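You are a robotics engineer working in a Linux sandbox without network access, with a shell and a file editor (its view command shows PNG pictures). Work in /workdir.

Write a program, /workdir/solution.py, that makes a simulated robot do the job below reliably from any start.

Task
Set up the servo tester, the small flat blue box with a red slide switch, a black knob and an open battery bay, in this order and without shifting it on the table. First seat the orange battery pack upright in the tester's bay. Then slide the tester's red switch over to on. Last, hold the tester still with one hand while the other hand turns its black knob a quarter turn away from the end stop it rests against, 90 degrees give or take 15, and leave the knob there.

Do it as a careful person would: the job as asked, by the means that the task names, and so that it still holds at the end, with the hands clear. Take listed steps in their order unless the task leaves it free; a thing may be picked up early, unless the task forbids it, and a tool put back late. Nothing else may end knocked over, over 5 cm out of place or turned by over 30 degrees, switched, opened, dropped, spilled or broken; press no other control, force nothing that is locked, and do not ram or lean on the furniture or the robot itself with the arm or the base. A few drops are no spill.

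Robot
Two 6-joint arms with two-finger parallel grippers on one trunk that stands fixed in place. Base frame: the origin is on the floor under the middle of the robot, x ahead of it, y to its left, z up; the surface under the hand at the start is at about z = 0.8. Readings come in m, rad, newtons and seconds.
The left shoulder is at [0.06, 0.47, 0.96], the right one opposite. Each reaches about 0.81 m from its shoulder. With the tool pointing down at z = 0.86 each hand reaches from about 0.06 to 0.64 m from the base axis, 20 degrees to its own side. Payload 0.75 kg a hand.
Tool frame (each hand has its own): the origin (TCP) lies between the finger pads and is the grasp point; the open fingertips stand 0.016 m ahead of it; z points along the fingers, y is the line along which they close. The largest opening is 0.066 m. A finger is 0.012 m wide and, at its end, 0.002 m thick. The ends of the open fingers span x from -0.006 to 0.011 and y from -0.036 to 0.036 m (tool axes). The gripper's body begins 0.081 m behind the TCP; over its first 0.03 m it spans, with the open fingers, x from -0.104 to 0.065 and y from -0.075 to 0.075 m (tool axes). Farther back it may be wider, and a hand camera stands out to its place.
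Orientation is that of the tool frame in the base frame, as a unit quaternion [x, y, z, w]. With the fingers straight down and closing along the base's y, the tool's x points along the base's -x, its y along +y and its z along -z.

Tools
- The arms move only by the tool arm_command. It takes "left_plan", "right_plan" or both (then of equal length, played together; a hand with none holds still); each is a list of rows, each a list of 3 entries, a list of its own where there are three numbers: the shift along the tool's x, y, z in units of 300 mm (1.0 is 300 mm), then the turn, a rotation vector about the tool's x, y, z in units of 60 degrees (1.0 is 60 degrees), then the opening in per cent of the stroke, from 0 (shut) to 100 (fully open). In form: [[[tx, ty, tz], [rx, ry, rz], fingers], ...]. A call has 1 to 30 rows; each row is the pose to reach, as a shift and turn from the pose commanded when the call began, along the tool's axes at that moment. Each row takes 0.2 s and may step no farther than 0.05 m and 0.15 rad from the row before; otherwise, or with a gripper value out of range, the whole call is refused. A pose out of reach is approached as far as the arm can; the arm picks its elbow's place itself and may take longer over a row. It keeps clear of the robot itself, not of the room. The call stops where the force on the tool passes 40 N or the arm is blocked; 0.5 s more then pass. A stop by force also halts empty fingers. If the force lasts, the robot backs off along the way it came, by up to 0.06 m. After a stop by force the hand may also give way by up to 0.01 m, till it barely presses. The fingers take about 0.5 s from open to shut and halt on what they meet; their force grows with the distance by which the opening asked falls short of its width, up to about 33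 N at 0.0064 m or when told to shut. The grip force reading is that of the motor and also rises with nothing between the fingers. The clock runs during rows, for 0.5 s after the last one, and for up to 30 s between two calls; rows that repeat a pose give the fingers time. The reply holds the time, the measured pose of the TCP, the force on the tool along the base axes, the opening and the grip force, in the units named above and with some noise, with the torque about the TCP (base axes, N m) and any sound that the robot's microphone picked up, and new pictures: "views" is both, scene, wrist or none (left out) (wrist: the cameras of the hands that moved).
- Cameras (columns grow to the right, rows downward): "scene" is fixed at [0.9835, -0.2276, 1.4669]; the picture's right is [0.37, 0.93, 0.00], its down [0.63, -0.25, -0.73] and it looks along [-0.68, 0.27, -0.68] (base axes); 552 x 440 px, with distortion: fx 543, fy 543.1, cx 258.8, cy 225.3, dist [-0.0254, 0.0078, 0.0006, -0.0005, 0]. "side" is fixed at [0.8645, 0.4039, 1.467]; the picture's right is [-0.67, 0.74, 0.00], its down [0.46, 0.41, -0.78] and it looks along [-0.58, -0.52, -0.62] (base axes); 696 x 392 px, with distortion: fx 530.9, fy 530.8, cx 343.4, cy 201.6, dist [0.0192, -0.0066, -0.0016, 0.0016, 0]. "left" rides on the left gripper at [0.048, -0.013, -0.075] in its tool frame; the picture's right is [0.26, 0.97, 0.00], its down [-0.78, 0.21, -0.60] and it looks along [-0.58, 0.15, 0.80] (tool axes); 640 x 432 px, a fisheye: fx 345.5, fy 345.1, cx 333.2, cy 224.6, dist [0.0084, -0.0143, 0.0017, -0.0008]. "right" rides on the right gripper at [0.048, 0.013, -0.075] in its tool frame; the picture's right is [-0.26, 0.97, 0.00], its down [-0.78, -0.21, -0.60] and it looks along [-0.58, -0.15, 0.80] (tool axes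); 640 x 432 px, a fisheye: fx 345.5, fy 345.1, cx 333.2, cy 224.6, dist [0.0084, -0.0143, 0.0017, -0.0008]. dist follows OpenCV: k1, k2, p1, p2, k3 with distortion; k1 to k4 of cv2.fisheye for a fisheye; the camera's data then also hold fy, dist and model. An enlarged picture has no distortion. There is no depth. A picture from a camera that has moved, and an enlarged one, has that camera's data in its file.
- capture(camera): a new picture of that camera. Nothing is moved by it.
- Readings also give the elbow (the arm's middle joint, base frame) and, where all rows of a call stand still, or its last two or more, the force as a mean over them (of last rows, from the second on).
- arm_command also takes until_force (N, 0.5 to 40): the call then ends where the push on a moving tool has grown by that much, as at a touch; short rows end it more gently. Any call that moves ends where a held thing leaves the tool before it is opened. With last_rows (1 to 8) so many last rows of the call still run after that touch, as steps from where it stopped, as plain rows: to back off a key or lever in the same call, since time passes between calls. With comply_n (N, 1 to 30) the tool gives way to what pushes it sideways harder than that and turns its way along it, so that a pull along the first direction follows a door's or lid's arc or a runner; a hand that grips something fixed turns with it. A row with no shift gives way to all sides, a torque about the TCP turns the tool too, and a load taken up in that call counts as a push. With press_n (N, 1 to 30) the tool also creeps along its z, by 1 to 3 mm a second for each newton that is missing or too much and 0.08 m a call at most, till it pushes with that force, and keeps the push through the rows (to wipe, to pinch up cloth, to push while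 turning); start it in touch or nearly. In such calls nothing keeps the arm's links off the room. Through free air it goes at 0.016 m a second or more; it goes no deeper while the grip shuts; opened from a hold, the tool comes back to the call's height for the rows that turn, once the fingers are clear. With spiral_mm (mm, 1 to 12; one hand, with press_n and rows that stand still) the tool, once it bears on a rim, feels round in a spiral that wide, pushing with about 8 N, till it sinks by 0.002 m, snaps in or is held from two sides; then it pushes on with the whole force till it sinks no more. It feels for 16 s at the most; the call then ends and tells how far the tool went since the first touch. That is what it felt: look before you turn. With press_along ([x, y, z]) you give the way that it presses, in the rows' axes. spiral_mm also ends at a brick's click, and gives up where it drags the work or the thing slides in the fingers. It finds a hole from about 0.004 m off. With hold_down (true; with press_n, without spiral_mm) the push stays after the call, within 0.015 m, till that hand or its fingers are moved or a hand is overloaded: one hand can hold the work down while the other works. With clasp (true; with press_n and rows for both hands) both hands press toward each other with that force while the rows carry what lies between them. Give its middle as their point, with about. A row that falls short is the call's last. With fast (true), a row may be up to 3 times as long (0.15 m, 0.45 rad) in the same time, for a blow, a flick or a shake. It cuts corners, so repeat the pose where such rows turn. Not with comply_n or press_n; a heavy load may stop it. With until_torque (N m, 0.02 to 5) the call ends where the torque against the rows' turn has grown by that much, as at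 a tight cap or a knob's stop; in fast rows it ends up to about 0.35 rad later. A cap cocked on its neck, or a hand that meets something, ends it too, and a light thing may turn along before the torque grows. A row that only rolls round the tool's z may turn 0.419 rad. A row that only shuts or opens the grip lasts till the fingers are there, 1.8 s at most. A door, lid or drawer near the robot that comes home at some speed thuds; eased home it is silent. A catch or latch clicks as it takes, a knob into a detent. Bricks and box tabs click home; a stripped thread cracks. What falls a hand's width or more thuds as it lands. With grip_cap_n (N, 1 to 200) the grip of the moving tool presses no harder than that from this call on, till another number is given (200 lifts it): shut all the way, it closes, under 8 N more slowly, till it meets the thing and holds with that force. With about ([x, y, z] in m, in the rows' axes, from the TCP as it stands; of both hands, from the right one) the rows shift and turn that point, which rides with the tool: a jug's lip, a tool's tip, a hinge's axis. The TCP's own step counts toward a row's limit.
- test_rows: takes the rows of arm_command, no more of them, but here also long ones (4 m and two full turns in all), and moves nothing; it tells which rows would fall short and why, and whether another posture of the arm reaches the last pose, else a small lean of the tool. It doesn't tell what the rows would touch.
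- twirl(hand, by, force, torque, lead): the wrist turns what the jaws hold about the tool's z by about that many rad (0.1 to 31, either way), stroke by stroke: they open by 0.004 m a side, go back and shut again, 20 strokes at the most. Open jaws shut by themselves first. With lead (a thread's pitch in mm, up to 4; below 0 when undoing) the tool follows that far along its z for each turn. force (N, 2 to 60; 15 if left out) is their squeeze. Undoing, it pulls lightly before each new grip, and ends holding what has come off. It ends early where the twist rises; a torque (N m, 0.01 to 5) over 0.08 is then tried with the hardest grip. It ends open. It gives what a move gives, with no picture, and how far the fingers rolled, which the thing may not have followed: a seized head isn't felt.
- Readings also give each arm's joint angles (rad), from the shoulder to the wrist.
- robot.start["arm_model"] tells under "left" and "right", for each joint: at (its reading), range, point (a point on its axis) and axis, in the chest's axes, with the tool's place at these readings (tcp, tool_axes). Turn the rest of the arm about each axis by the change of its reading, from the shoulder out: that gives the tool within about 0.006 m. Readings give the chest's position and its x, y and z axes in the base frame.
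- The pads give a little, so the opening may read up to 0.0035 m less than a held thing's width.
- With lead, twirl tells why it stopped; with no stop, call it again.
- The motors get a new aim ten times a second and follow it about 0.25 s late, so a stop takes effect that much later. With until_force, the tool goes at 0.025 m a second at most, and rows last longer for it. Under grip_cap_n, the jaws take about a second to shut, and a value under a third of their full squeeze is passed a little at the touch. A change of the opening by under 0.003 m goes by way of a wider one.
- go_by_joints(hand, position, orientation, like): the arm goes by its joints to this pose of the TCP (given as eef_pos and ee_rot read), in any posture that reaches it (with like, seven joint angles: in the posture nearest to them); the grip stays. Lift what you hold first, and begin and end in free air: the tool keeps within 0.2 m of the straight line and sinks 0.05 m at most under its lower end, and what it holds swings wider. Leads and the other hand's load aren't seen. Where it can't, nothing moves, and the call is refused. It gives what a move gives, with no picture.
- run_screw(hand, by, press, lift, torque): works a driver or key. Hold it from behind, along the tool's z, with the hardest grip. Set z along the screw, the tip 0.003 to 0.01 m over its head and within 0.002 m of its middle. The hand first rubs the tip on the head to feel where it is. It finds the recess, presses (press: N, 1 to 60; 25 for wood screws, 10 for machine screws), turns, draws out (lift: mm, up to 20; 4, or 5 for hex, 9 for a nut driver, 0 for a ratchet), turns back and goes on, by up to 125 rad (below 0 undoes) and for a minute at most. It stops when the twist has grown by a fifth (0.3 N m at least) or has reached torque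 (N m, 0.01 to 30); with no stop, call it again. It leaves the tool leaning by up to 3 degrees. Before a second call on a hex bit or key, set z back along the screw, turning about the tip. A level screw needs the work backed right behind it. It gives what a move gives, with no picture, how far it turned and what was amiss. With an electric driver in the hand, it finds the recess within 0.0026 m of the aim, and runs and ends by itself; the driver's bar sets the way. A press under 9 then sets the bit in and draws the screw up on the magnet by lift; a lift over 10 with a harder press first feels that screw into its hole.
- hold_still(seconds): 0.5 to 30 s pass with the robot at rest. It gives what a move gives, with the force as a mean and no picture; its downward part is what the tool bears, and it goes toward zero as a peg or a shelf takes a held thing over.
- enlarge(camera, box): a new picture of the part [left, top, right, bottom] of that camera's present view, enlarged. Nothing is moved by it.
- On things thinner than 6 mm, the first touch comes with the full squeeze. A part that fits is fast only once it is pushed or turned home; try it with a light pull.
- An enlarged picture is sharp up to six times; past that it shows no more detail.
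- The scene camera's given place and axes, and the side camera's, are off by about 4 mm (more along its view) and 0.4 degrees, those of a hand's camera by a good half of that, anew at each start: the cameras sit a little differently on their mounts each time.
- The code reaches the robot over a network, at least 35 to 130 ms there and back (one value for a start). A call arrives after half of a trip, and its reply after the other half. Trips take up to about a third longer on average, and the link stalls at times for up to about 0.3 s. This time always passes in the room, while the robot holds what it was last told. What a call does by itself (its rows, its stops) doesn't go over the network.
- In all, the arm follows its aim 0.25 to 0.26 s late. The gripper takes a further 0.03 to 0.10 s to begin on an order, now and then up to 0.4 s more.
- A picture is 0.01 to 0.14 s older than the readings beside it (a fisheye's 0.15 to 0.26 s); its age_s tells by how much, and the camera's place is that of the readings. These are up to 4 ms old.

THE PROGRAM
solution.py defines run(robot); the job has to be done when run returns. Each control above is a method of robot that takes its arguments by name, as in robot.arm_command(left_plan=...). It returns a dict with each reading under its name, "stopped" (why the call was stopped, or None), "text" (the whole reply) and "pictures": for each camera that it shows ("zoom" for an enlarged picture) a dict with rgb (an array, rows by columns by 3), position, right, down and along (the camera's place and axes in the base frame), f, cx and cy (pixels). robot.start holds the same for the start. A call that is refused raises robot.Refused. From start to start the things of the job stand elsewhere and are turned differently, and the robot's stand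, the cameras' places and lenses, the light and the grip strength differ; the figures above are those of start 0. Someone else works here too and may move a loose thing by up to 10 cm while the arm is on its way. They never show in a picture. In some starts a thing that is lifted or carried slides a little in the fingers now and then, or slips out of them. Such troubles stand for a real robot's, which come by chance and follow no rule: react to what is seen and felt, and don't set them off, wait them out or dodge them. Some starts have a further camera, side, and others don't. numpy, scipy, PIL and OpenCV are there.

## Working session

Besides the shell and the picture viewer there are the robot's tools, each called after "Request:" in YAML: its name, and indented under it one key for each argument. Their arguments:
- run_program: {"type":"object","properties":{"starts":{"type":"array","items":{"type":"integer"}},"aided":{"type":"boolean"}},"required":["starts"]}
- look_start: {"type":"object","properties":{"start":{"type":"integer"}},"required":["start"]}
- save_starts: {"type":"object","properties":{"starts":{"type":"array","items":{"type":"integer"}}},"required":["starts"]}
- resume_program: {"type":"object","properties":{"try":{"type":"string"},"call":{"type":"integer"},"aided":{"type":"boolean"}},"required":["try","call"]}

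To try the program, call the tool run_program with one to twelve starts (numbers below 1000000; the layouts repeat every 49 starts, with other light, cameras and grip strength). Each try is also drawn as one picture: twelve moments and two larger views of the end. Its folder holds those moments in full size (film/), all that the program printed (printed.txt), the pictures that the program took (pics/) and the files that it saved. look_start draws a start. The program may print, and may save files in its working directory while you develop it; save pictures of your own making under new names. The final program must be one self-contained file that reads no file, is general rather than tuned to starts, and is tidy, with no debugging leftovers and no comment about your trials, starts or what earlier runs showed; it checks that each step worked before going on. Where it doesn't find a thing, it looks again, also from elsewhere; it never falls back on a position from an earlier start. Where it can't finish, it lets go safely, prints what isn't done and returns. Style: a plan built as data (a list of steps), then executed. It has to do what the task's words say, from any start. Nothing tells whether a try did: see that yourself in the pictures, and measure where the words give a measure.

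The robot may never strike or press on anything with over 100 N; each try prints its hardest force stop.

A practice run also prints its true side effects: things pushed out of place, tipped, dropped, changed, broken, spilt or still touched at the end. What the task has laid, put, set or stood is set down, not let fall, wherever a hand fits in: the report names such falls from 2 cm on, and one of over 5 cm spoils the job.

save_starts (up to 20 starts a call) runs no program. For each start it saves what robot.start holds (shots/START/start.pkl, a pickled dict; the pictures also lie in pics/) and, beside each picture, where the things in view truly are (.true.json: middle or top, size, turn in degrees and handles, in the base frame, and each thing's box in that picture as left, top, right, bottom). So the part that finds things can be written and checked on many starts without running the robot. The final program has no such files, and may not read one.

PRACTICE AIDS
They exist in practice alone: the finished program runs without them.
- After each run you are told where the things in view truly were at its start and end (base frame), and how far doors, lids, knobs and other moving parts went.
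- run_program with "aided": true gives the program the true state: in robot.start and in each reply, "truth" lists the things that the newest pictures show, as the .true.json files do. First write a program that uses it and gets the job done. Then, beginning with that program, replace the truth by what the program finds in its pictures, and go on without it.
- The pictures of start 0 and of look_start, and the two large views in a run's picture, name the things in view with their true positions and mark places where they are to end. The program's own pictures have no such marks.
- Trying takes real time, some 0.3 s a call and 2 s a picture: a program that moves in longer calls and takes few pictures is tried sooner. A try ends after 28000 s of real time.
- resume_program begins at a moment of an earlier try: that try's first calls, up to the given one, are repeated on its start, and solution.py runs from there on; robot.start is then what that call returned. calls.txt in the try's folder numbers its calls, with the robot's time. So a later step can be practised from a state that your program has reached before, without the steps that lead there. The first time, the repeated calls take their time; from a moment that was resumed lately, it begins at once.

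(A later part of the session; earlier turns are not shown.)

```bash
cd /workdir; cat dev/arm.py
```

```text
from vision import *
# ------------------------------------------------------------------ one arm

STROKE = 66 * MM
PAD = np.array([3.5, 0, 10]) * MM           # middle of the finger pads, in the tool frame
TIP = np.array([3.5, 0, 16.3]) * MM         # middle and half size of the shut fingertips' end
TIP_HALF = np.array([4.8, 2.9, 0]) * MM
CAMERA, GAZE = np.array([48, 0, -75]) * MM, 0.24    # the hand camera's place, and the slope of its best line of sight
SAFE_HEIGHT = TABLE + 0.125                 # above this a hand, with or without the battery, clears everything
ELBOW_CRANK = np.arctan(0.2)                # the upper arm's line lies this far off the joints' zero
JOINT_STIFFNESS = np.array([136, 136, 136, 40, 40, 40])


class Trouble(Exception):
    """A step cannot go on as it was planned."""


def hand_shape(side, opening):
    """The gripper as spheres in the tool frame, from the fingertips back: rows of x, y, z and radius."""
    rows = []
    for z in (14.4, 9, 3, -5, -15, -28, -44, -64):
        back = 16.3 - z
        half = min(1.45 + 0.205 * back, 15)
        xs = np.linspace(max(-1.3 - 0.356 * back, -25) + half, 8.3 + 0.21 * back - half, 2 + (z > 5))
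        rows += [(x, sign * (opening / 2 / MM + half), z, 1.2 * half) for x in xs for sign in (-1, 1)]
    rows += [(x, y, -96, 16.5) for x in (-14, 14) for y in np.linspace(-64, 64, 7)]
    rows += [(0, 0, z, 32) for z in (-130, -165, -200)]
    rows += [(-50, 0, -128, 20), (-90, 0, -120, 31), (54, 14.5 if side == 'right' else -14.5, -83, 15)]
    return np.array(rows) * MM


def placed(poses, shape):
    return shape[:, :3] @ np.swapaxes(poses[..., :3, :3], -1, -2) + poses[..., None, :3, 3]


def raised(poses, height):
    return frame(UP * height) @ poses


def clearance(poses, shape, obstacles):
    """Least distance of the shape, at each pose, from the obstacles: pairs of a pose and a box."""
    result = np.full(poses.shape[:-2], np.inf)
    for pose, box in obstacles:
        beyond = np.abs(placed(inv(pose) @ poses, shape) - box.mean(0)) - (box[1] - box[0]) / 2
        distance = np.sqrt((np.maximum(beyond, 0) ** 2) @ np.ones(3))
        result = np.minimum(result, (distance - shape[:, 3]).min(-1))
    return result


def line(start, goal, step=25 * MM):
    """Poses along a straight move, closer together toward its ends."""
    distance, angle = gap(start, goal)
    count = int(1.5 * max(distance / step, angle / 0.11) + min(distance / (5 * MM), 2)) + 2
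    return [blend(start, goal, s) for s in (1 - np.cos(np.linspace(0, np.pi, count + 1)[1:])) / 2]


class Linkage:
    """Kinematics in six angles: waist, shoulder, elbow bend, forearm roll, wrist pitch, wrist roll.

    The bias holds an offset for each angle, a shift of the whole arm and a turn of the tool."""

    def __init__(self, start, side):
        model = start['arm_model'][side]
        points = np.array(model['point'])
        self.side = side
        self.shoulder = points[1] + np.round(start['chest position'], 3)
        self.upper, self.fore = norm(points[3] - points[1]), norm(points[5] - points[3])
        self.hand = norm(model['tcp'] - points[5])
        self.bias = np.zeros(12)

    def wrist(self, poses):
        return poses[..., :3, 3] - self.hand * self.flange(poses)[..., 2] - self.shoulder - self.bias[6:9]

    def flange(self, poses):
        return poses[..., :3, :3] @ turn(-self.bias[9:])

    def joints(self, poses):
        w = self.wrist(poses)
        d, out = norm(w, axis=-1), unit(w * [1, 1, 0])
        bend = np.arccos(np.clip((d * d - self.upper ** 2 - self.fore ** 2) / (2 * self.upper * self.fore), -1, 1))
        lift = np.arccos(w[..., 2] / d) - np.arcsin(np.clip(self.fore * np.sin(bend) / d, -1, 1))
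        c, s = np.cos(lift + bend)[..., None], np.sin(lift + bend)[..., None]
        M = np.stack([c * out - s * UP, np.cross(UP, out), s * out + c * UP], -2) @ self.flange(poses)
        return np.stack([np.arctan2(w[..., 1], w[..., 0]), lift, bend, np.arctan2(M[..., 1, 2], M[..., 0, 2]),
                         np.arccos(np.clip(M[..., 2, 2], -1, 1)), np.arctan2(M[..., 2, 1], -M[..., 2, 0])],
                        -1) - self.bias[:6]

    def forward(self, q):
        q = q + self.bias[:6]
        upper = turn(UP * q[0]) @ turn([0, q[1], 0])
        fore = upper @ turn([0, q[2], 0])
        R = fore @ Rotation.from_euler('ZYZ', q[3:]).as_matrix()
        reach = self.upper * upper[:, 2] + self.fore * fore[:, 2] + self.hand * R[:, 2]
        return frame(self.shoulder + self.bias[6:9] + reach, R @ turn(self.bias[9:]))

    def jacobian(self, q):
        T = self.forward(q)
        nudged = [self.forward(q + step) for step in np.eye(6) * 1e-5]
        return np.array([np.r_[U[:3, 3] - T[:3, 3], rotvec(U[:3, :3] @ T[:3, :3].T)] for U in nudged]).T / 1e-5

    def outward(self, point):
        return heading(point - self.shoulder)

    def strain(self, poses):
        """How awkward each pose is for the arm; infinite near a joint's end or a straight joint."""
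        _, lift, bend, roll, pitch, spin = np.moveaxis(self.joints(poses), -1, 0)
        tilt = np.arccos(np.clip(-poses[..., 2, 2], -1, 1))
        fine = (lift < 1.36) & (bend > 0.4) & (bend < 2.6) & (np.abs(roll) < 1.7)
        fine &= (pitch > 0.3) & (pitch < 2.05) & (np.abs(spin) < 2.75)
        cost = (tilt ** 2 + 8 * np.maximum(0.9 - bend, 0) ** 2 + 40 * np.maximum(lift - 1.25, 0) ** 2
                + 6 * np.maximum(0.6 - pitch, 0) ** 2 + 0.03 * spin ** 2)
        return np.where(fine, cost, np.inf)

    def drawn_in(self, pose):
        """The pose, drawn toward the shoulder as far as it takes to keep the elbow well bent."""
        w = self.wrist(pose)
        excess = norm(w[:2]) - np.sqrt((0.93 * (self.upper + self.fore)) ** 2 - w[2] ** 2)
        return moved(pose, -max(excess, 0) * unit(w * [1, 1, 0]))

    def vantage(self, pose, subject):
        """Where the hand, drawn back from the pose, has the subject in the clear part of its camera's picture."""
        pose = moved(pose, UP * 30 * MM - pose[:3, 2] * [120, 120, 60] * MM)
        x, y, z = carry(inv(pose), subject[:3, 3]) - CAMERA
        aside = pose[:3, :3] @ [x + GAZE * z, y / 2, 0] * [1, 1, 0]
        return self.drawn_in(moved(pose, unit(aside) * min(norm(aside), 50 * MM)))

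    def aloft(self, pose):
        shape = hand_shape(self.side, STROKE)
        lack = SAFE_HEIGHT - (placed(pose, shape)[:, 2] - shape[:, 3]).min()
        return self.drawn_in(raised(pose, lack)) if lack > 0 else pose

    def route(self, start, goal):
        """Poses that lead up from the start, across by the joints and down to the goal."""
        first, last = self.aloft(start), self.aloft(goal)
        a, b = self.joints(first), self.joints(last)
        distance, angle = gap(first, last)
        count = int(1.25 * max(distance / 0.04, angle / 0.12, np.abs(b - a).max() / 0.14)) + 2
        s = np.linspace(0, 1, count + 1)[1:]
        across = [self.aloft(self.forward(a + k * (b - a))) for k in s - 0.1 * np.sin(2 * np.pi * s)]
        return line(start, first) * (first is not start) + across + line(last, goal) * (last is not goal)

    @property
    def home(self):
        place = np.array([0.33, 0.76 * self.shoulder[1], 1.02])
        return frame(place, lean(self.outward(place), rad(10)))

    def spheres(self, poses, opening):
        """Hand and forearm at each pose, as rows of x, y, z and radius in the base frame."""
        shape, q = hand_shape(self.side, opening), self.joints(poses)
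        wrist = self.shoulder + self.wrist(poses)
        slope = (q[..., 1] + q[..., 2])[..., None]
        back = -np.sin(slope) * unit(self.wrist(poses) * [1, 1, 0]) - np.cos(slope) * UP
        forearm = wrist[..., None, :] + back[..., None, :] * np.array([[0.05], [0.1], [0.15]])
        centres = np.concatenate([placed(poses, shape), forearm], -2)
        radii = np.broadcast_to(np.r_[shape[:, 3], [35 * MM] * 3], centres.shape[:-1])
        return np.concatenate([centres, radii[..., None]], -1)


class Friction:
    """How far each joint rests from its command: a sag, less a drag in the direction of its last move."""

    def __init__(self, linkage):
        self.linkage = linkage
        self.terms = np.array([[0, 27, 6, 0, 1, 0], [2, 20, 7, 2.5, 3, 2.5]]).T * 1e-3
        self.bounds = self.terms + np.multiply.outer([-1, 1], self.terms * [0, 0.6] + [0.014, 0.001])
        self.doubt = np.array([np.diag([sag, drag]) ** 2 for sag, drag in
                               zip([1, 3, 3, 2, 2, 2], [1, 3, 2, 1.5, 1.5, 1.5])]) * 1e-6

    def weights(self, q, way):
        load = np.ones(6)
        load[1] = norm((self.linkage.forward(q)[:3, 3] - self.linkage.shoulder)[:2]) / 0.5
        return np.c_[load, -way * load]

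    def lag(self, q, way=np.zeros(6)):
        return (self.terms * self.weights(q, way)).sum(1)

    def learn(self, q, way, miss, travel):
        """Kalman update from a free move's miss; the sag is the less certain, the more the posture changed."""
        self.doubt[:, 0, 0] += (np.array([1, 2, 3, 6, 5, 6]) * 1e-3 * min(0.15 + 2 * travel, 1)) ** 2
        h = self.weights(q, way) * np.abs(way)[:, None]
        pull = np.einsum('jab,jb->ja', self.doubt, h)
        gain = pull / ((pull * h).sum(1) + 2.5e-3 ** 2)[:, None]
        self.terms = np.clip(self.terms + gain * np.clip(miss, -0.015, 0.015)[:, None], *self.bounds)
        self.doubt -= gain[:, :, None] * pull[:, None]


class Arm(Linkage):
    """Moves one arm precisely: it learns the joints' friction from the readings and their bias from its camera."""

    def __init__(self, robot, side, readings):
        super().__init__(robot.start, side)
        self.robot, self.readings = robot, readings
        self.plain = Linkage(robot.start, side)
        self.forget()
        self.friction = Friction(self.plain)
        self.aim, self.grip, self.heard = None, STROKE, ''
        picture = robot.start['pictures'][side]
        view = View(picture, camera_pose(picture), spread(3 * MM, rad(0.15)))
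        fit([view], [Body([('finger', finger_outline(self.opening), None)], self.read)], 10 * MM)
        self.mount = inv(self.read) @ view.pose

    @property
    def read(self):
        return frame(self.readings[self.side + '_eef_pos'],
                     Rotation.from_quat(self.readings[self.side + '_ee_rot']).as_matrix())

    @property
    def q(self):
        """The joints' readings, refined by the finer reading of the tool's place."""
        mirror = 1 if self.side == 'right' else -1
        q = np.delete(self.readings[self.side + '_joint angles'], 2) * [mirror, 1, 1, mirror, 1, mirror]
        q[1:3] += ELBOW_CRANK, -ELBOW_CRANK
        return q + np.linalg.pinv(self.plain.jacobian(q)[:3]) @ (self.read - self.plain.forward(q))[:3, 3]

    @property
    def pose(self):
        return self.forward(self.q)

    @property
    def slack(self):
        """The command under which the arm stays where it is and presses on nothing."""
        return self.q - self.friction.lag(self.q)

    @property
    def opening(self):
        return self.readings[self.side + '_opening']

    def forget(self):
        self.bias = np.zeros(12)
        self.doubt = np.diag(np.repeat([0.012, 0.03, 9 * MM, 0.004], [2, 4, 3, 3]) ** 2)

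    def bias_effect(self):
        return np.c_[self.jacobian(self.q), block_diag(np.eye(3), self.pose[:3, :3])]

    def snap(self):
        self.doubt[6:, 6:] += spread(0.5 * MM, 0.003)
        return self.robot.capture(camera=self.side)['pictures'][self.side]

    def view(self, picture, blinds):
        """The hand camera's picture, placed as well as the arm's bias is known."""
        effect = self.bias_effect()
        return View(picture, self.pose @ self.mount, effect @ self.doubt @ effect.T, self.pose[:3, 3], blinds)

    def learn(self, view):
        """Kalman update of the bias from a fitted view of this hand's camera."""
        gain = self.doubt @ self.bias_effect().T @ inv(view.prior_doubt)
        self.bias += gain @ view.drift()
        self.doubt += gain @ (view.doubt - view.prior_doubt) @ gain.T
        self.bias[6:9] += (view.pose @ inv(self.mount) - self.pose)[:3, 3]

    def commanded(self):
        """The joint angles last commanded. At first and after a stop, a move to where the arm stands settles them."""
        if self.aim is None:
            self.aim = self.slack
            pose = self.plain.forward(self.aim)
            self.readings.update(self.robot.go_by_joints(
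                hand=self.side, position=pose[:3, 3].tolist(), like=list(self.readings[self.side + '_joint angles']),
                orientation=Rotation.from_matrix(pose[:3, :3]).as_quat().tolist()))
        return self.aim

    def send(self, aims, **options):
        """Commands the joint angles one after the other; tells whether all went through without a stop."""
        rows, at = [], self.commanded()
        for aim in aims:
            distance, angle = gap(self.plain.forward(at), self.plain.forward(aim))
            count = int(max(distance / 0.046, angle / 0.138, np.abs(aim - at).max() / 0.2)) + 1
            rows += [at + (aim - at) * (k + 1) / count for k in range(count)]
            at = aim
        for batch in np.array_split(rows, (len(rows) + 29) // 30):
            steps = [inv(self.plain.forward(self.aim)) @ self.plain.forward(aim) for aim in batch]
            plan = [[(D[:3, 3] / 0.3).tolist(), (rotvec(D[:3, :3]) / rad(60)).tolist(), 100 * self.grip / STROKE]
                    for D in steps]
            reply = self.robot.arm_command(**{self.side + '_plan': plan}, **options)
            self.readings.update(reply)
            if reply['stopped'] or 'reach' in reply['text']: note('   !!', self.side, reply['stopped'], [l for l in reply['text'].split('\n') if 'reach' in l])  #DBG
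            self.aim = None if reply['stopped'] else batch[-1]
            self.heard = str(reply.get('heard'))
            if reply['stopped']:
                return False
        return True

    def follow(self, poses, free=True):
        """Runs through the poses with each joint led by its friction, then eases the lead so that nothing creeps.

        What a move through free air misses by teaches the friction."""
        lag, start = self.friction.lag, self.q
        aims, at, way = [], start, np.zeros(6)
        for q in self.joints(np.array(poses)):
            before, way = way, np.where(np.abs(q - at) > 4e-4, np.sign(q - at), way)
            if np.abs(lag(at, way) - lag(at, before)).max() > 5e-3:
                aims.append(at - lag(at, way))
            aims.append(q - lag(q, way))
            at = q
        done = self.send(aims + aims[-1:] * 2 + [at - lag(at)])
        if done and free:
            self.friction.learn(at, way, self.q - at, norm(at - start))
        note('   %5.1f %s n%2d way %s miss %s mm %s terms %s' % (self.readings['clock'], self.side[0], len(aims), ''.join('-0+'[int(w) + 1] for w in way), np.round((self.q - at) * 1e3).astype(int), np.round((self.pose - poses[-1])[:3, 3] * 1e3, 1), np.round(self.friction.terms * 1e3).astype(int).tolist()))  #DBG
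        return done

    def move(self, goal, within=1.0, tries=4):
        """Goes straight to the goal and corrects until the fingertips are within so many metres of it."""
        for _ in range(tries):
            if self.follow(line(self.pose, goal)) and self.miss(goal) < within:
                break

    def miss(self, goal):
        """The fingertips' distance from the goal, of which height counts half."""
        return norm((carry(self.pose, TIP) - carry(goal, TIP)) * [1, 1, 0.5])

    def travel(self, goal, go_on=lambda: True):
        """Goes to the goal over the top of everything, as long as the function says to go on."""
        for _ in range(4):
            if self.follow(self.route(self.pose, goal)) and self.miss(goal) < 15 * MM or not go_on():
                return
            self.aim = None
        raise Trouble(f'the {self.side} hand does not get where it should')

    def park(self):
        if self.miss(self.home) > 30 * MM:
            self.travel(self.home)

    def set_grip(self, opening, force=200):
        self.grip = min(opening, STROKE)
        self.send([self.commanded()] * 2, grip_cap_n=force)

    def lead(self, force):
        """How far each joint's command must run ahead for the hand to press down with the force."""
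        return self.jacobian(self.q)[2] * -force / JOINT_STIFFNESS

    def press(self, force):
        """Leans down on what is just under the hand, and stays so."""
        start = self.q - self.friction.lag(self.q, np.eye(6)[1])
        self.send([start + self.lead(force) * s for s in (0, 0.2, 0.4, 0.6, 0.8, 1, 1)])
        note('   press', self.side, 'lead', np.round(self.lead(force) * 1e3), 'e', np.round((self.q - self.commanded()) * 1e3), self.readings[self.side + '_ft_force'])  #DBG

    def ease(self):
        """Takes off whatever the arm presses with."""
        self.send([self.slack])
```

```bash
cd /workdir; cat dev/plan.py; cat dev/bench.py
```

```text
from arm import *
# ------------------------------------------------------------------ choosing grasps and touches

LEAD = block([0, 36, 36], [20, 44, 38])     # where the plugged-in lead arches over the case
SWITCH_ON = SWITCH + [SWITCH_TRAVEL, 0, 0]
FIXTURES = [(np.eye(4), block([500, 0, 750], [2000, 2000, 100])), (np.eye(4), block([0, 0, 860], [420, 1300, 110]))]
SEAT = frame([BAY.mean(0)[0], BAY.mean(0)[1], BAY_FLOOR + PACK[1, 2]])
SEATED = PACK + SEAT[:3, 3]
KNOB_GRIP = np.r_[KNOB.mean(0)[:2], 28.5 * MM]
PACK_GRIP = np.array([0, 0, 21 * MM])
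KNOB_OPENING, PACK_OPENING = 35 * MM, 48 * MM
PUSH_HEIGHT, PUSH_GAP = 23 * MM, 2.5 * MM
HOVER = 20 * MM
SHORT = 2.5 * MM                            # a press begins this far above what it presses on
REGRASP = 2.0                               # price of setting the battery down to grasp it anew
APART = 12 * MM                             # least room between the two arms

Carry = namedtuple('Carry', 'arm grasp width goal')
Turn = namedtuple('Turn', 'arm start stroke holder hold')


def tool_at(point, axes, tool_point=PAD):
    """Tool poses that put a point of the tool on a point in the room."""
    poses = np.tile(np.eye(4), np.broadcast_shapes(np.shape(point)[:-1], axes.shape[:-2]) + (1, 1))
    poses[..., :3, :3], poses[..., :3, 3] = axes, point - (axes @ np.asarray(tool_point)[..., None])[..., 0]
    return poses


def obstacles_on(tester, *boxes):
    return [(tester, box) for box in (LEAD, *boxes)] + FIXTURES


def pose_cost(arm, poses, opening, obstacles, wanted, least=2 * MM):
    """Strain at the poses and just above them, plus a price for scant room."""
    cost = np.maximum(arm.strain(poses), arm.strain(raised(poses, HOVER)))
    live = np.isfinite(cost)
    room = clearance(poses[live], hand_shape(arm.side, opening), obstacles)
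    cost[live] += np.where(room < least, np.inf, 3 * np.maximum(1 - room / wanted, 0) ** 2)
    return cost


def entry(arm, pose, tester):
    """Poses on the hand's way from its vantage to just above the pose."""
    return np.array([blend(arm.vantage(pose, tester), raised(pose, HOVER), s) for s in np.linspace(0, 1, 5)])


def can_enter(arm, pose, opening, tester):
    way = np.concatenate([[arm.aloft(arm.vantage(pose, tester))], entry(arm, pose, tester), [raised(pose, HOVER / 2)]])
    room = clearance(way, hand_shape(arm.side, opening), [(tester, SEATED), (tester, LEAD)])
    return room[:2].min() > 12 * MM and room.min() > 0 and np.isfinite(arm.strain(way)).all()


def pack_grasps():
    """Tool poses in the battery's frame, and the width that each grips."""
    axes = np.array([lean(rad(azimuth), rad(tilt)) for azimuth in (0, 90, 180, 270) for tilt in range(-90, 91, 6)])
    return tool_at(PACK_GRIP, axes), np.abs(axes[:, :, 1]) @ (PACK[1] - PACK[0])


def seats(tester):
    return np.array([tester @ SEAT @ frame(R=turn(UP * yaw)) for yaw in (0, np.pi)])


def plan_carry(arms, tester, pack, find_spots, held=None):
    """The first of the fewest, easiest moves that take the battery to its seat, and whether it ends there.

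    Only if no single move will do are the spots asked for, where the battery can be set down between two."""
    grasps, widths = pack_grasps()
    if held:
        grasps, widths = np.concatenate([[held.grasp], grasps]), np.r_[held.width, widths]
    obstacles = [(tester, box) for box in (LEAD, BAY, CASE, KNOB, SWITCH)] + FIXTURES[1:]

    def costs(places, height=0.0):
        poses = places[:, None] @ grasps
        return np.hstack([np.maximum(pose_cost(arm, poses, PACK_OPENING, obstacles, 12 * MM), arm.strain(raised(poses, height)))
                          + np.where(clearance(poses, hand_shape(arm.side, PACK_OPENING), FIXTURES[:1]) < MM, np.inf, 0)
                          for arm in arms])

    first = costs(pack[None])[0]
    if held:
        first = np.where(np.arange(len(first)) == arms.index(held.arm) * len(grasps), 0, np.inf)
    places = seats(tester)
    cost, to_go = 1.5 * costs(places, 40 * MM), np.zeros(2)
    if (first + cost).min() > 2 * REGRASP:
        rests = RESTS[:1] if pack[2, 2] > 0.7 else [RESTS[0], (-PACK[0] @ np.abs(pack[2, :3]), pack[:3, :3])]
        spots = np.array([frame([x, y, TABLE + height], turn(UP * rad(yaw)) @ R)
                          for x, y in find_spots() for height, R in rests for yaw in range(0, 360, 15)])
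        places, cost = np.concatenate([places, spots]), np.vstack([cost, costs(spots)])
        to_go = np.r_[to_go, np.full(len(spots), np.inf)]
        for _ in range(3):
            to_go[2:] = (cost[2:] + (cost + to_go[:, None]).min(0)).min(1) + REGRASP
    total = first + cost + to_go[:, None]
    place, choice = np.unravel_index(total.argmin(), total.shape)
    if not np.isfinite(total[place, choice]):
        raise Trouble('no hand can bring the battery pack from where it is to the bay')
    k, g = divmod(choice, len(grasps))
    note('carry cost %.1f' % total.min(), describe(arms[k], pack @ grasps[g]), '>', describe(arms[k], places[place] @ grasps[g]), 'width', widths[g], 'seat' if place < 2 else places[place][:2, 3])  #DBG
    return Carry(arms[k], grasps[g], widths[g], places[place]), place < 2


def touches(arm, points, azimuths, tilts, rolls, aside=0.0):
    """Tool poses that put on each point the lowest edge of the shut fingertips, or of the one so far aside.

    With them comes a price for each lean."""
    outward = arm.outward(points.mean(0))
    azimuth, tilt, roll = rad(np.array(list(itertools.product(azimuths, tilts, rolls)))).T
    axes = Rotation.from_euler('ZYZ', np.c_[outward + azimuth, np.pi - tilt, roll]).as_matrix()
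    lowest = TIP + [0, aside, 0] + TIP_HALF * np.clip(-4 * axes[:, 2], -1, 1)
    return tool_at(points[:, None], axes, lowest), 0.27 * azimuth ** 2 + 0.15 * roll ** 2


def plan_slide(arms, tester, at):
    """Hand, opening and pose that put a fingertip just behind the switch's cap, to push it to on.

    Wide open, the fingers can reach past the battery pack on both sides."""
    way, across, cap = tester[:3, 0], tester[:3, 1], SWITCH + [at, 0, 0]
    point = carry(tester, [[cap[0, 0], cap.mean(0)[1], PUSH_HEIGHT]])
    options = []
    for arm, aside in itertools.product(arms, (0, STROKE / 2, -STROKE / 2)):
        (poses,), price = touches(arm, point, range(-72, 73, 8), range(4, 61, 4), range(-90, 91, 15), aside)
        live, opening = np.isfinite(arm.strain(poses)), 2 * abs(aside)
        poses, price, shape = poses[live], price[live], hand_shape(arm.side, opening)
        poses[:, :3, 3] += np.outer(poses[:, :3, 2] @ across, across * 4 * MM)
        for _ in range(30):
            lack = PUSH_GAP - clearance(poses, shape[:20], [(tester, cap)])
            poses[:, :3, 3] -= np.outer(np.maximum(lack, 0), way)
        ends = np.array([poses, frame(way * (SWITCH_TRAVEL - at + 2 * PUSH_GAP)) @ poses])
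        cost = pose_cost(arm, ends, opening, obstacles_on(tester, BAY, SEATED, KNOB), 10 * MM).max(0) + price
        cost += 5 * np.maximum(1 - clearance(ends[1], shape, [(tester, CASE)]) / (3.5 * MM), 0)
        cost += 2.5 * np.minimum(poses[:, :3, 2] @ way, 0) ** 2 + 0.3 * bool(aside)
        options += [(c, arm, opening, pose) for c, pose in zip(cost, poses) if np.isfinite(c)]
    for cost, arm, opening, pose in sorted(options, key=lambda option: option[0]):
        if can_enter(arm, pose, opening, tester):
            note('slide cost %.1f' % cost, describe(arm, pose), opening, 'z', np.round((inv(tester) @ pose)[:3, 2], 2), 'tips', np.round(carry(inv(tester) @ pose, TIP + np.outer([-1, 1], [0, opening / 2, 0])) * 1e3).tolist(), 'room %.0f' % (1e3 * clearance(pose, hand_shape(arm.side, opening), obstacles_on(tester, BAY, SEATED, KNOB))))  #DBG
            return arm, opening, pose
    raise Trouble('no hand can reach the switch')


def hold_options(arm, tester):
    """Costs and tool poses, cheapest first, for pressing on the top panel or on a corner of the bay's rim."""
    points = np.array([(x, y, PANEL / MM) for x in np.linspace(-58, 58, 15) for y in np.linspace(-39, 39, 12)]) * MM
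    spots, dot = tool_at(carry(tester, points), np.eye(3), np.zeros(3)), np.zeros((1, 4))
    price = 0.3 * ((points[:, :2] / CASE[1, :2]) ** 4).sum(1) + (clearance(spots, dot, [(tester, DISPLAY)]) < 4 * MM)
    free = clearance(spots, dot, obstacles_on(tester, BAY, KNOB, SWITCH_ON)) > 8 * MM
    rim = corners(BAY + np.outer([1, -1], [2.2 * MM, 2.2 * MM, 0]))[1::2]
    poses, lean_price = touches(arm, carry(tester, np.vstack([points[free], rim])) + UP * SHORT,
                                range(-75, 76, 15), (10, 20, 30, 40, 48, 54, 60), (-80, -40, -20, 0, 20, 40, 80))
    cost = pose_cost(arm, poses, 0, obstacles_on(tester, KNOB, SWITCH_ON), 10 * MM, 3 * MM)
    cost += np.r_[price[free], np.full(len(rim), 1.2)][:, None] + lean_price
    poses, cost, shape = poses[np.isfinite(cost)], cost[np.isfinite(cost)], hand_shape(arm.side, 0)
    room = np.minimum(clearance(poses, shape, [(tester, BAY), (tester, SEATED)]),
                      clearance(poses, shape[12:], [(tester, CASE)]) + 2 * MM)
    cost += np.where(room < 0, np.inf, 1.5 * np.maximum(1 - room / (8 * MM), 0) ** 2)
    order = np.argsort(cost)[:np.isfinite(cost).sum()]
    return cost[order], poses[order]


def swung(pose, pivot, angle, count):
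    """Poses from the given one on, turned about an upright axis by up to the angle."""
    return np.array([moved(pose, spin=UP * angle * s, pivot=pivot) for s in np.linspace(0, 1, count)])


def knob_options(arm, tester, angle):
    """Unlike ways, cheapest first, to turn the knob in equal strokes: cost, first pose and angle of a stroke."""
    point, step = carry(tester, KNOB_GRIP), rad(7.5)
    leans = list(itertools.product(range(-24, 53, 4), range(-24, 25, 8)))
    azimuths = arm.outward(point) + np.sign(angle) * step * np.arange(-22, 23)
    grid = tool_at(point, turn(np.outer(azimuths, UP)) @ np.array(
        [[turn([rad(bank), 0, 0]) @ lean(0, rad(tilt))] for tilt, bank in leans]))
    cost = pose_cost(arm, grid, KNOB_OPENING, obstacles_on(tester, BAY, SEATED, SWITCH_ON), 10 * MM)
    cost += [[0.8 * (bank / 16) ** 2] for _, bank in leans]
    options = []
    for span in (12, 6, 4, 3, 2):
        worst = np.lib.stride_tricks.sliding_window_view(cost, span + 1, 1).max(2)
        worst += 0.7 * (np.ceil(abs(angle) / (span * step) - 0.05) - 1)
        for _ in range(25):
            i, j = np.unravel_index(worst.argmin(), worst.shape)
            if np.isfinite(worst[i, j]):
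                options.append((worst[i, j], grid[i, j], np.sign(angle) * span * step))
                worst[np.abs(grid[:, :-span] - grid[i, j]).max((2, 3)) < 0.2] = np.inf
    return sorted(options, key=lambda option: option[0])


def separation(swept, candidates):
    """Least distance between a set of spheres and each of the candidates' sets."""
    swept = swept.reshape(-1, 4)
    distance = cdist(candidates[..., :3].reshape(-1, 3), swept[:, :3]) - swept[:, 3]
    return (distance.min(1).reshape(candidates.shape[:2]) - candidates[..., 3]).min(1)


def plan_turn(arms, tester, angle):
    """The easiest pairing of one hand turning the knob with the other hand holding the tester down."""
    best = np.inf, None
    for arm, other in (arms, arms[::-1]):
        options = knob_options(arm, tester, angle)
        if not options:
            continue
        hold_cost, holds = hold_options(other, tester)
        if not len(holds):
            continue
        bulk = other.spheres(holds, 0)
        for cost, start, stroke in options:
            if cost + hold_cost[0] > best[0] or not can_enter(arm, start, KNOB_OPENING, tester):
                continue
            arc = swung(start, carry(tester, KNOB_GRIP), stroke, 5)
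            way_in = np.concatenate([arm.route(arm.home, arm.vantage(start, tester))[-2::-3], entry(arm, start, tester)[::2]])
            swept = arm.spheres(np.concatenate([arc, raised(arc[::2], HOVER), way_in]), KNOB_OPENING)
            for batch in np.array_split(np.arange(len(holds)), len(holds) // 100 + 1):
                batch = batch[cost + hold_cost[batch] < best[0]]
                if len(batch):
                    batch = batch[separation(swept[[0, 4], -23:], bulk[batch, -23:]) > APART]
                if len(batch):
                    apart = separation(swept, bulk[batch])
                    total = cost + hold_cost[batch] + 4 * np.maximum(1 - apart / (3 * APART), 0) ** 2
                    for k in np.argsort(total):
                        if total[k] < best[0] and apart[k] > APART and can_enter(other, holds[batch[k]], 0, tester):
                            best = total[k], Turn(arm, start, stroke, other, holds[batch[k]])
    if best[1] is None:
        raise Trouble('the two hands cannot both reach the tester')
    note('turn cost %.1f' % best[0], describe(best[1].arm, best[1].start), round(np.degrees(best[1].stroke)), 'hold', describe(best[1].holder, best[1].hold), np.round(carry(inv(tester) @ best[1].hold, TIP) * 1e3))  #DBG
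    return best[1]


def describe(arm, T):  #DBG
    q = arm.joints(T)  #DBG
    return '%s tilt%2.0f bank%3.0f bend%.2f lift%.2f' % (arm.side[0], np.degrees(np.arccos(min(1, -T[2, 2]))), np.degrees(np.arcsin(T[2, 1])), q[2], q[1])  #DBG
from plan import *
# ------------------------------------------------------------------ keeping track of the things

GOOD = 0.3                                  # least quality of a fit that is believed
LOOKOUTS = [(0.3, 0.05), (0.36, 0.3), (0.5, 0.2)]   # where a hand looks from, mirrored for the right one


class Bench:
    """What is known of the tester, its controls and the battery pack, kept up to date from pictures."""

    def __init__(self, robot, arms):
        self.robot, self.arms = robot, arms
        pictures = robot.start['pictures']
        self.cameras = {name: View(pictures[name], camera_pose(pictures[name]))
                        for name in ('scene', 'side') if name in pictures}
        self.tester = self.pack = None
        self.pointer = self.end_stop = None     # direction of the knob's pointer, now and when first seen
        self.seated, self.slid = False, 0.0

    def bodies(self):
        return [Body(TESTER_PARTS, self.tester), Body(SWITCH_PARTS, self.tester @ frame([self.slid, 0, 0]))]

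    def pack_in_bay(self):
        return [Body([(None, None, SEATED)], self.tester)] if self.seated else []

    def hands(self):
        return np.vstack([arm.spheres(arm.pose, arm.opening) for arm in self.arms])

    def overviews(self):
        """Names and pictures of the fixed cameras, then of the hands' cameras from several places."""
        for name, camera in self.cameras.items():
            yield name, View(self.robot.capture(camera=name)['pictures'][name], camera.pose, blinds=self.hands())
        for arm in self.arms:
            for other in self.arms:
                other.park()
            for x, y in LOOKOUTS:
                place = np.array([x, y * np.sign(arm.shoulder[1]), 1.05])
                arm.travel(arm.drawn_in(frame(place, lean(arm.outward(place), 0))))
                yield arm.side, View(arm.snap(), arm.pose @ arm.mount, blinds=self.hands())

    def closeups(self, point, radius, names=None):
        """Enlarged pictures of a place from the fixed cameras that have it in view."""
        views = []
        for name in names or self.cameras:
            camera = self.cameras[name]
            middle, half = camera.project(point), camera.picture['f'] * radius / norm(point - camera.pose[:3, 3])
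            if camera.inside(middle, -half / 3):
                box = np.clip([middle - half, middle + half], 0, camera.rgb.shape[1::-1]).astype(int).ravel()
                picture = self.robot.enlarge(camera=name, box=box.tolist())['pictures']['zoom']
                views.append(View(picture, camera.pose, blinds=self.hands()))
        return views

    def closer(self, name, view, point, radius):
        return (self.closeups(point, radius, [name]) if name in self.cameras else []) or [view]

    def find_tester(self):
        """Finds the tester anywhere on the table, and makes the fixed cameras agree on where it is."""
        found = {}
        for count, (name, view) in enumerate(self.overviews(), 1):
            rough = spot_tester(view)
            if rough is not None:
                view, = self.closer(name, view, rough[:3, 3] + UP * PANEL, 90 * MM)
                view = View(view.picture, view.pose, spread(4 * MM, rad(0.4)), blinds=self.hands())
                tester = Body(TESTER_PARTS, rough, on_table(20 * MM, rad(10)))
                if quality(fit([view], [tester], 10 * MM)) > GOOD + 0.1:
                    found[name] = tester.pose, view.pose
                note('tester in', name, '%.2f' % quality(fit([view], [tester], MM)), show(tester.pose))  #DBG
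            if found and count >= len(self.cameras):
                break
        else:
            raise Trouble('the tester is not to be seen')
        poses = [tester for tester, _ in found.values()]
        self.tester = blend(poses[0], poses[-1], 0.5)
        for name in found.keys() & self.cameras.keys():
            self.cameras[name].pose = self.tester @ inv(found[name][0]) @ found[name][1]

    def find_pack(self):
        """Finds the battery pack standing or lying anywhere on the table."""
        for name, overview in self.overviews():
            options = [(GOOD + 0.1, None, None)]
            for place in blobs(overview, is_orange(overview.rgb), TABLE + 0.025, 3e-4, 5e-3):
                view, = self.closer(name, overview, place, 70 * MM)
                options.append((*fit_resting_pack(view, place, self.bodies()), view))
                note('pack in', name, '%.2f' % options[-1][0], options[-1][1] is not None and show(options[-1][1]))  #DBG
                if options[-1][0] > 2 * GOOD:
                    break
            _, pose, view = max(options, key=lambda option: option[0])
            if view:
                standing = pose[2, 2] > 0.7
                self.pack = pose if standing else foot_down([view] + self.closeups(pose[:3, 3], 70 * MM), pose)
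                keep('found', [view], [Body(PACK_PARTS, self.pack)])  #DBG
                return
        raise Trouble('the battery pack is not to be seen')

    def inspect(self):
        """Looks at the tester closely with the fixed cameras, notes where it is and gives the pictures."""
        views = self.closeups(self.tester[:3, 3] + UP * 35 * MM, 90 * MM)
        tester = Body(TESTER_PARTS, self.tester, on_table(4 * MM, rad(3)))
        tally = fit(views, [tester] + self.pack_in_bay(), 6 * MM)[:, 0]
        note('inspect', tally.tolist(), show(inv(self.tester) @ tester.pose))  #DBG
        if quality(tally) > GOOD:
            self.tester = tester.pose
        elif tally[:, 1].sum() > 60:
            raise Trouble('the tester is not where it was')
        return views

    def read_controls(self, views):
        """Notes how the switch and the knob stand, as far as the pictures show them."""
        slid = switch_in(views, self.tester, self.bodies()[:1] + self.pack_in_bay())
        point = carry(self.tester, [POINTER])
        angles = [pointer_in(view, self.tester) for view in views if not view.hidden(point, self.pack_in_bay())[0]]
        angles = [angle for angle in angles if angle is not None]
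        note('controls', slid if slid is None else round(slid * 1e3, 1), np.round(np.degrees(angles), 1))  #DBG
        if slid is not None:
            self.slid = slid
        if angles:
            self.pointer = np.median([DIAL_MIDDLE + wrap(angle - DIAL_MIDDLE) for angle in angles])
        if self.end_stop is None:
            self.end_stop = self.pointer

    def review(self):
        """Brings everything up to date while the hands are out of the way."""
        views = self.inspect()
        seat = seats(self.tester)[0]
        pack = Body(PACK_PARTS, seat, spread([1.5 * MM, 1.5 * MM, 4 * MM], rad(3)))
        tally = fit(views, [pack] + self.bodies(), 6 * MM)[:, 0]
        distance, angle = gap(seat, pack.pose)
        note('seated?', tally.tolist(), show(inv(seat) @ pack.pose))  #DBG
        keep('review', views, [pack] + self.bodies())  #DBG
        if tally[:, 1].sum() > 15:
            self.seated = quality(tally) > GOOD and distance < 4 * MM and angle < rad(8)
        if self.seated:
            self.pack = seat
        self.read_controls(views)

    def register(self, arm, bodies, target):
        """Fits a new picture of the hand's camera to the bodies that a function makes.

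        Gives the picture and the tally and pose of one of them; a fit too far from what was expected counts nothing."""
        picture, options = arm.snap(), []
        for guided in (False, True):
            view, things = arm.view(picture, self.hands()), bodies()
            apparent = search(view, things[target].parts, [things[target].pose], 27 * MM)[1] if guided else None
            if apparent is not None:
                view.pose = moved(view.pose, (things[target].pose - apparent)[:3, 3])
            tally = fit([view], things, 10 * MM)[0, target]
            surprise = view.drift() @ inv(view.prior_doubt) @ view.drift()
            options.append((view, tally * [surprise < 120, 1], things[target].pose))
        note('sight', arm.side, ['%.2f' % quality(o[1]) for o in options], tally, np.round(view.drift() * [1e3, 1e3, 1e3, 57, 57, 57], 1), 'surprise %.0f' % surprise, 'sd', np.round(np.sqrt(np.diag(view.doubt))[:3] * 1e3, 1), 'pack', show(inv(things[-1].prior) @ things[-1].pose))  #DBG
        keep('sight', [view], things)  #DBG
        return max(options, key=lambda option: quality(option[1]))

    def sight_tester(self, arm):
        """Calibrates the arm on the tester as its camera sees it. Where that is in doubt, the fixed cameras look too."""
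        view, tally, _ = self.register(arm, lambda: self.bodies() + self.pack_in_bay(), 0)
        if quality(tally) < GOOD:
            self.inspect()
        if quality(tally) > 0.6 * GOOD:
            arm.learn(view)
        elif tally[1] > 60:
            raise Trouble(f'the {arm.side} hand does not see the tester where it should')
        return view

    def sight_pack(self, arm, doubt):
        """Measures where the resting battery is, as the hand's camera sees it."""
        view, tally, pack = self.register(arm, lambda: self.bodies() + [Body(PACK_PARTS, self.pack, doubt)], 2)
        if quality(tally) < GOOD:
            raise Trouble('the battery pack is not where it was')
        arm.learn(view)
        self.pack = pack

    def track_pack(self, arm, expected, at_bay):
        """Measures where the battery in the hand is; at the bay the fixed cameras see it and the tester too."""
        views = [arm.view(arm.snap(), self.hands())]
        if at_bay:
            views += self.closeups(expected[:3, 3] - UP * 25 * MM, 90 * MM)
        pack = Body(PACK_PARTS, expected, spread(4 * MM, rad(6)))
        tally = fit(views, [pack] + self.bodies(), 10 * MM)
        note('track', tally[:, 0].tolist(), 'tester', tally[:, 1].tolist(), show(inv(expected) @ pack.pose), 'sd', np.round(np.sqrt(np.diag(pack.doubt)) * [1e3, 1e3, 1e3, 57, 57, 57], 1), 'view', np.round(views[0].drift() * [1e3, 1e3, 1e3, 57, 57, 57], 1))  #DBG
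        keep('track', views, [pack] + self.bodies())  #DBG
        if at_bay and tally[:, 1, 1].sum() > 60 and quality(tally[:, 1]) < GOOD:
            raise Trouble('the tester is not where it was')
        if quality(tally[:, 0]) < GOOD:
            raise Trouble('the battery pack is not in the hand as it should be')
        arm.learn(views[0])
        self.pack = pack.pose

    def free_spots(self):
        """Places within both hands' reach where the table is bare, with no lead across it."""
        spots = np.array([flat(x, y, 0) for x in (0.36, 0.42, 0.48) for y in (-0.12, -0.06, 0, 0.06, 0.12)])
        spots = spots[clearance(spots, np.zeros((1, 4)), [(self.tester, CASE), (self.tester, LEAD)]) > 60 * MM]
        patch = np.array([(x, y, 0) for x in range(-30, 31) for y in range(-30, 31) if np.hypot(x, y) < 30]) * MM
        bare = np.ones(len(spots), bool)
        for view in self.closeups(spots[:, :3, 3].mean(0), 0.2, ['scene']):
            colours = view.colours(view.project(spots[:, None, :3, 3] + patch))
            bare = (colours[..., 1] < 0.62 * colours[..., 0]).sum(1) < 5
        note('spots', spots[:, :2, 3].tolist(), bare)  #DBG
        return spots[bare if bare.any() else slice(None), :2, 3]
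```

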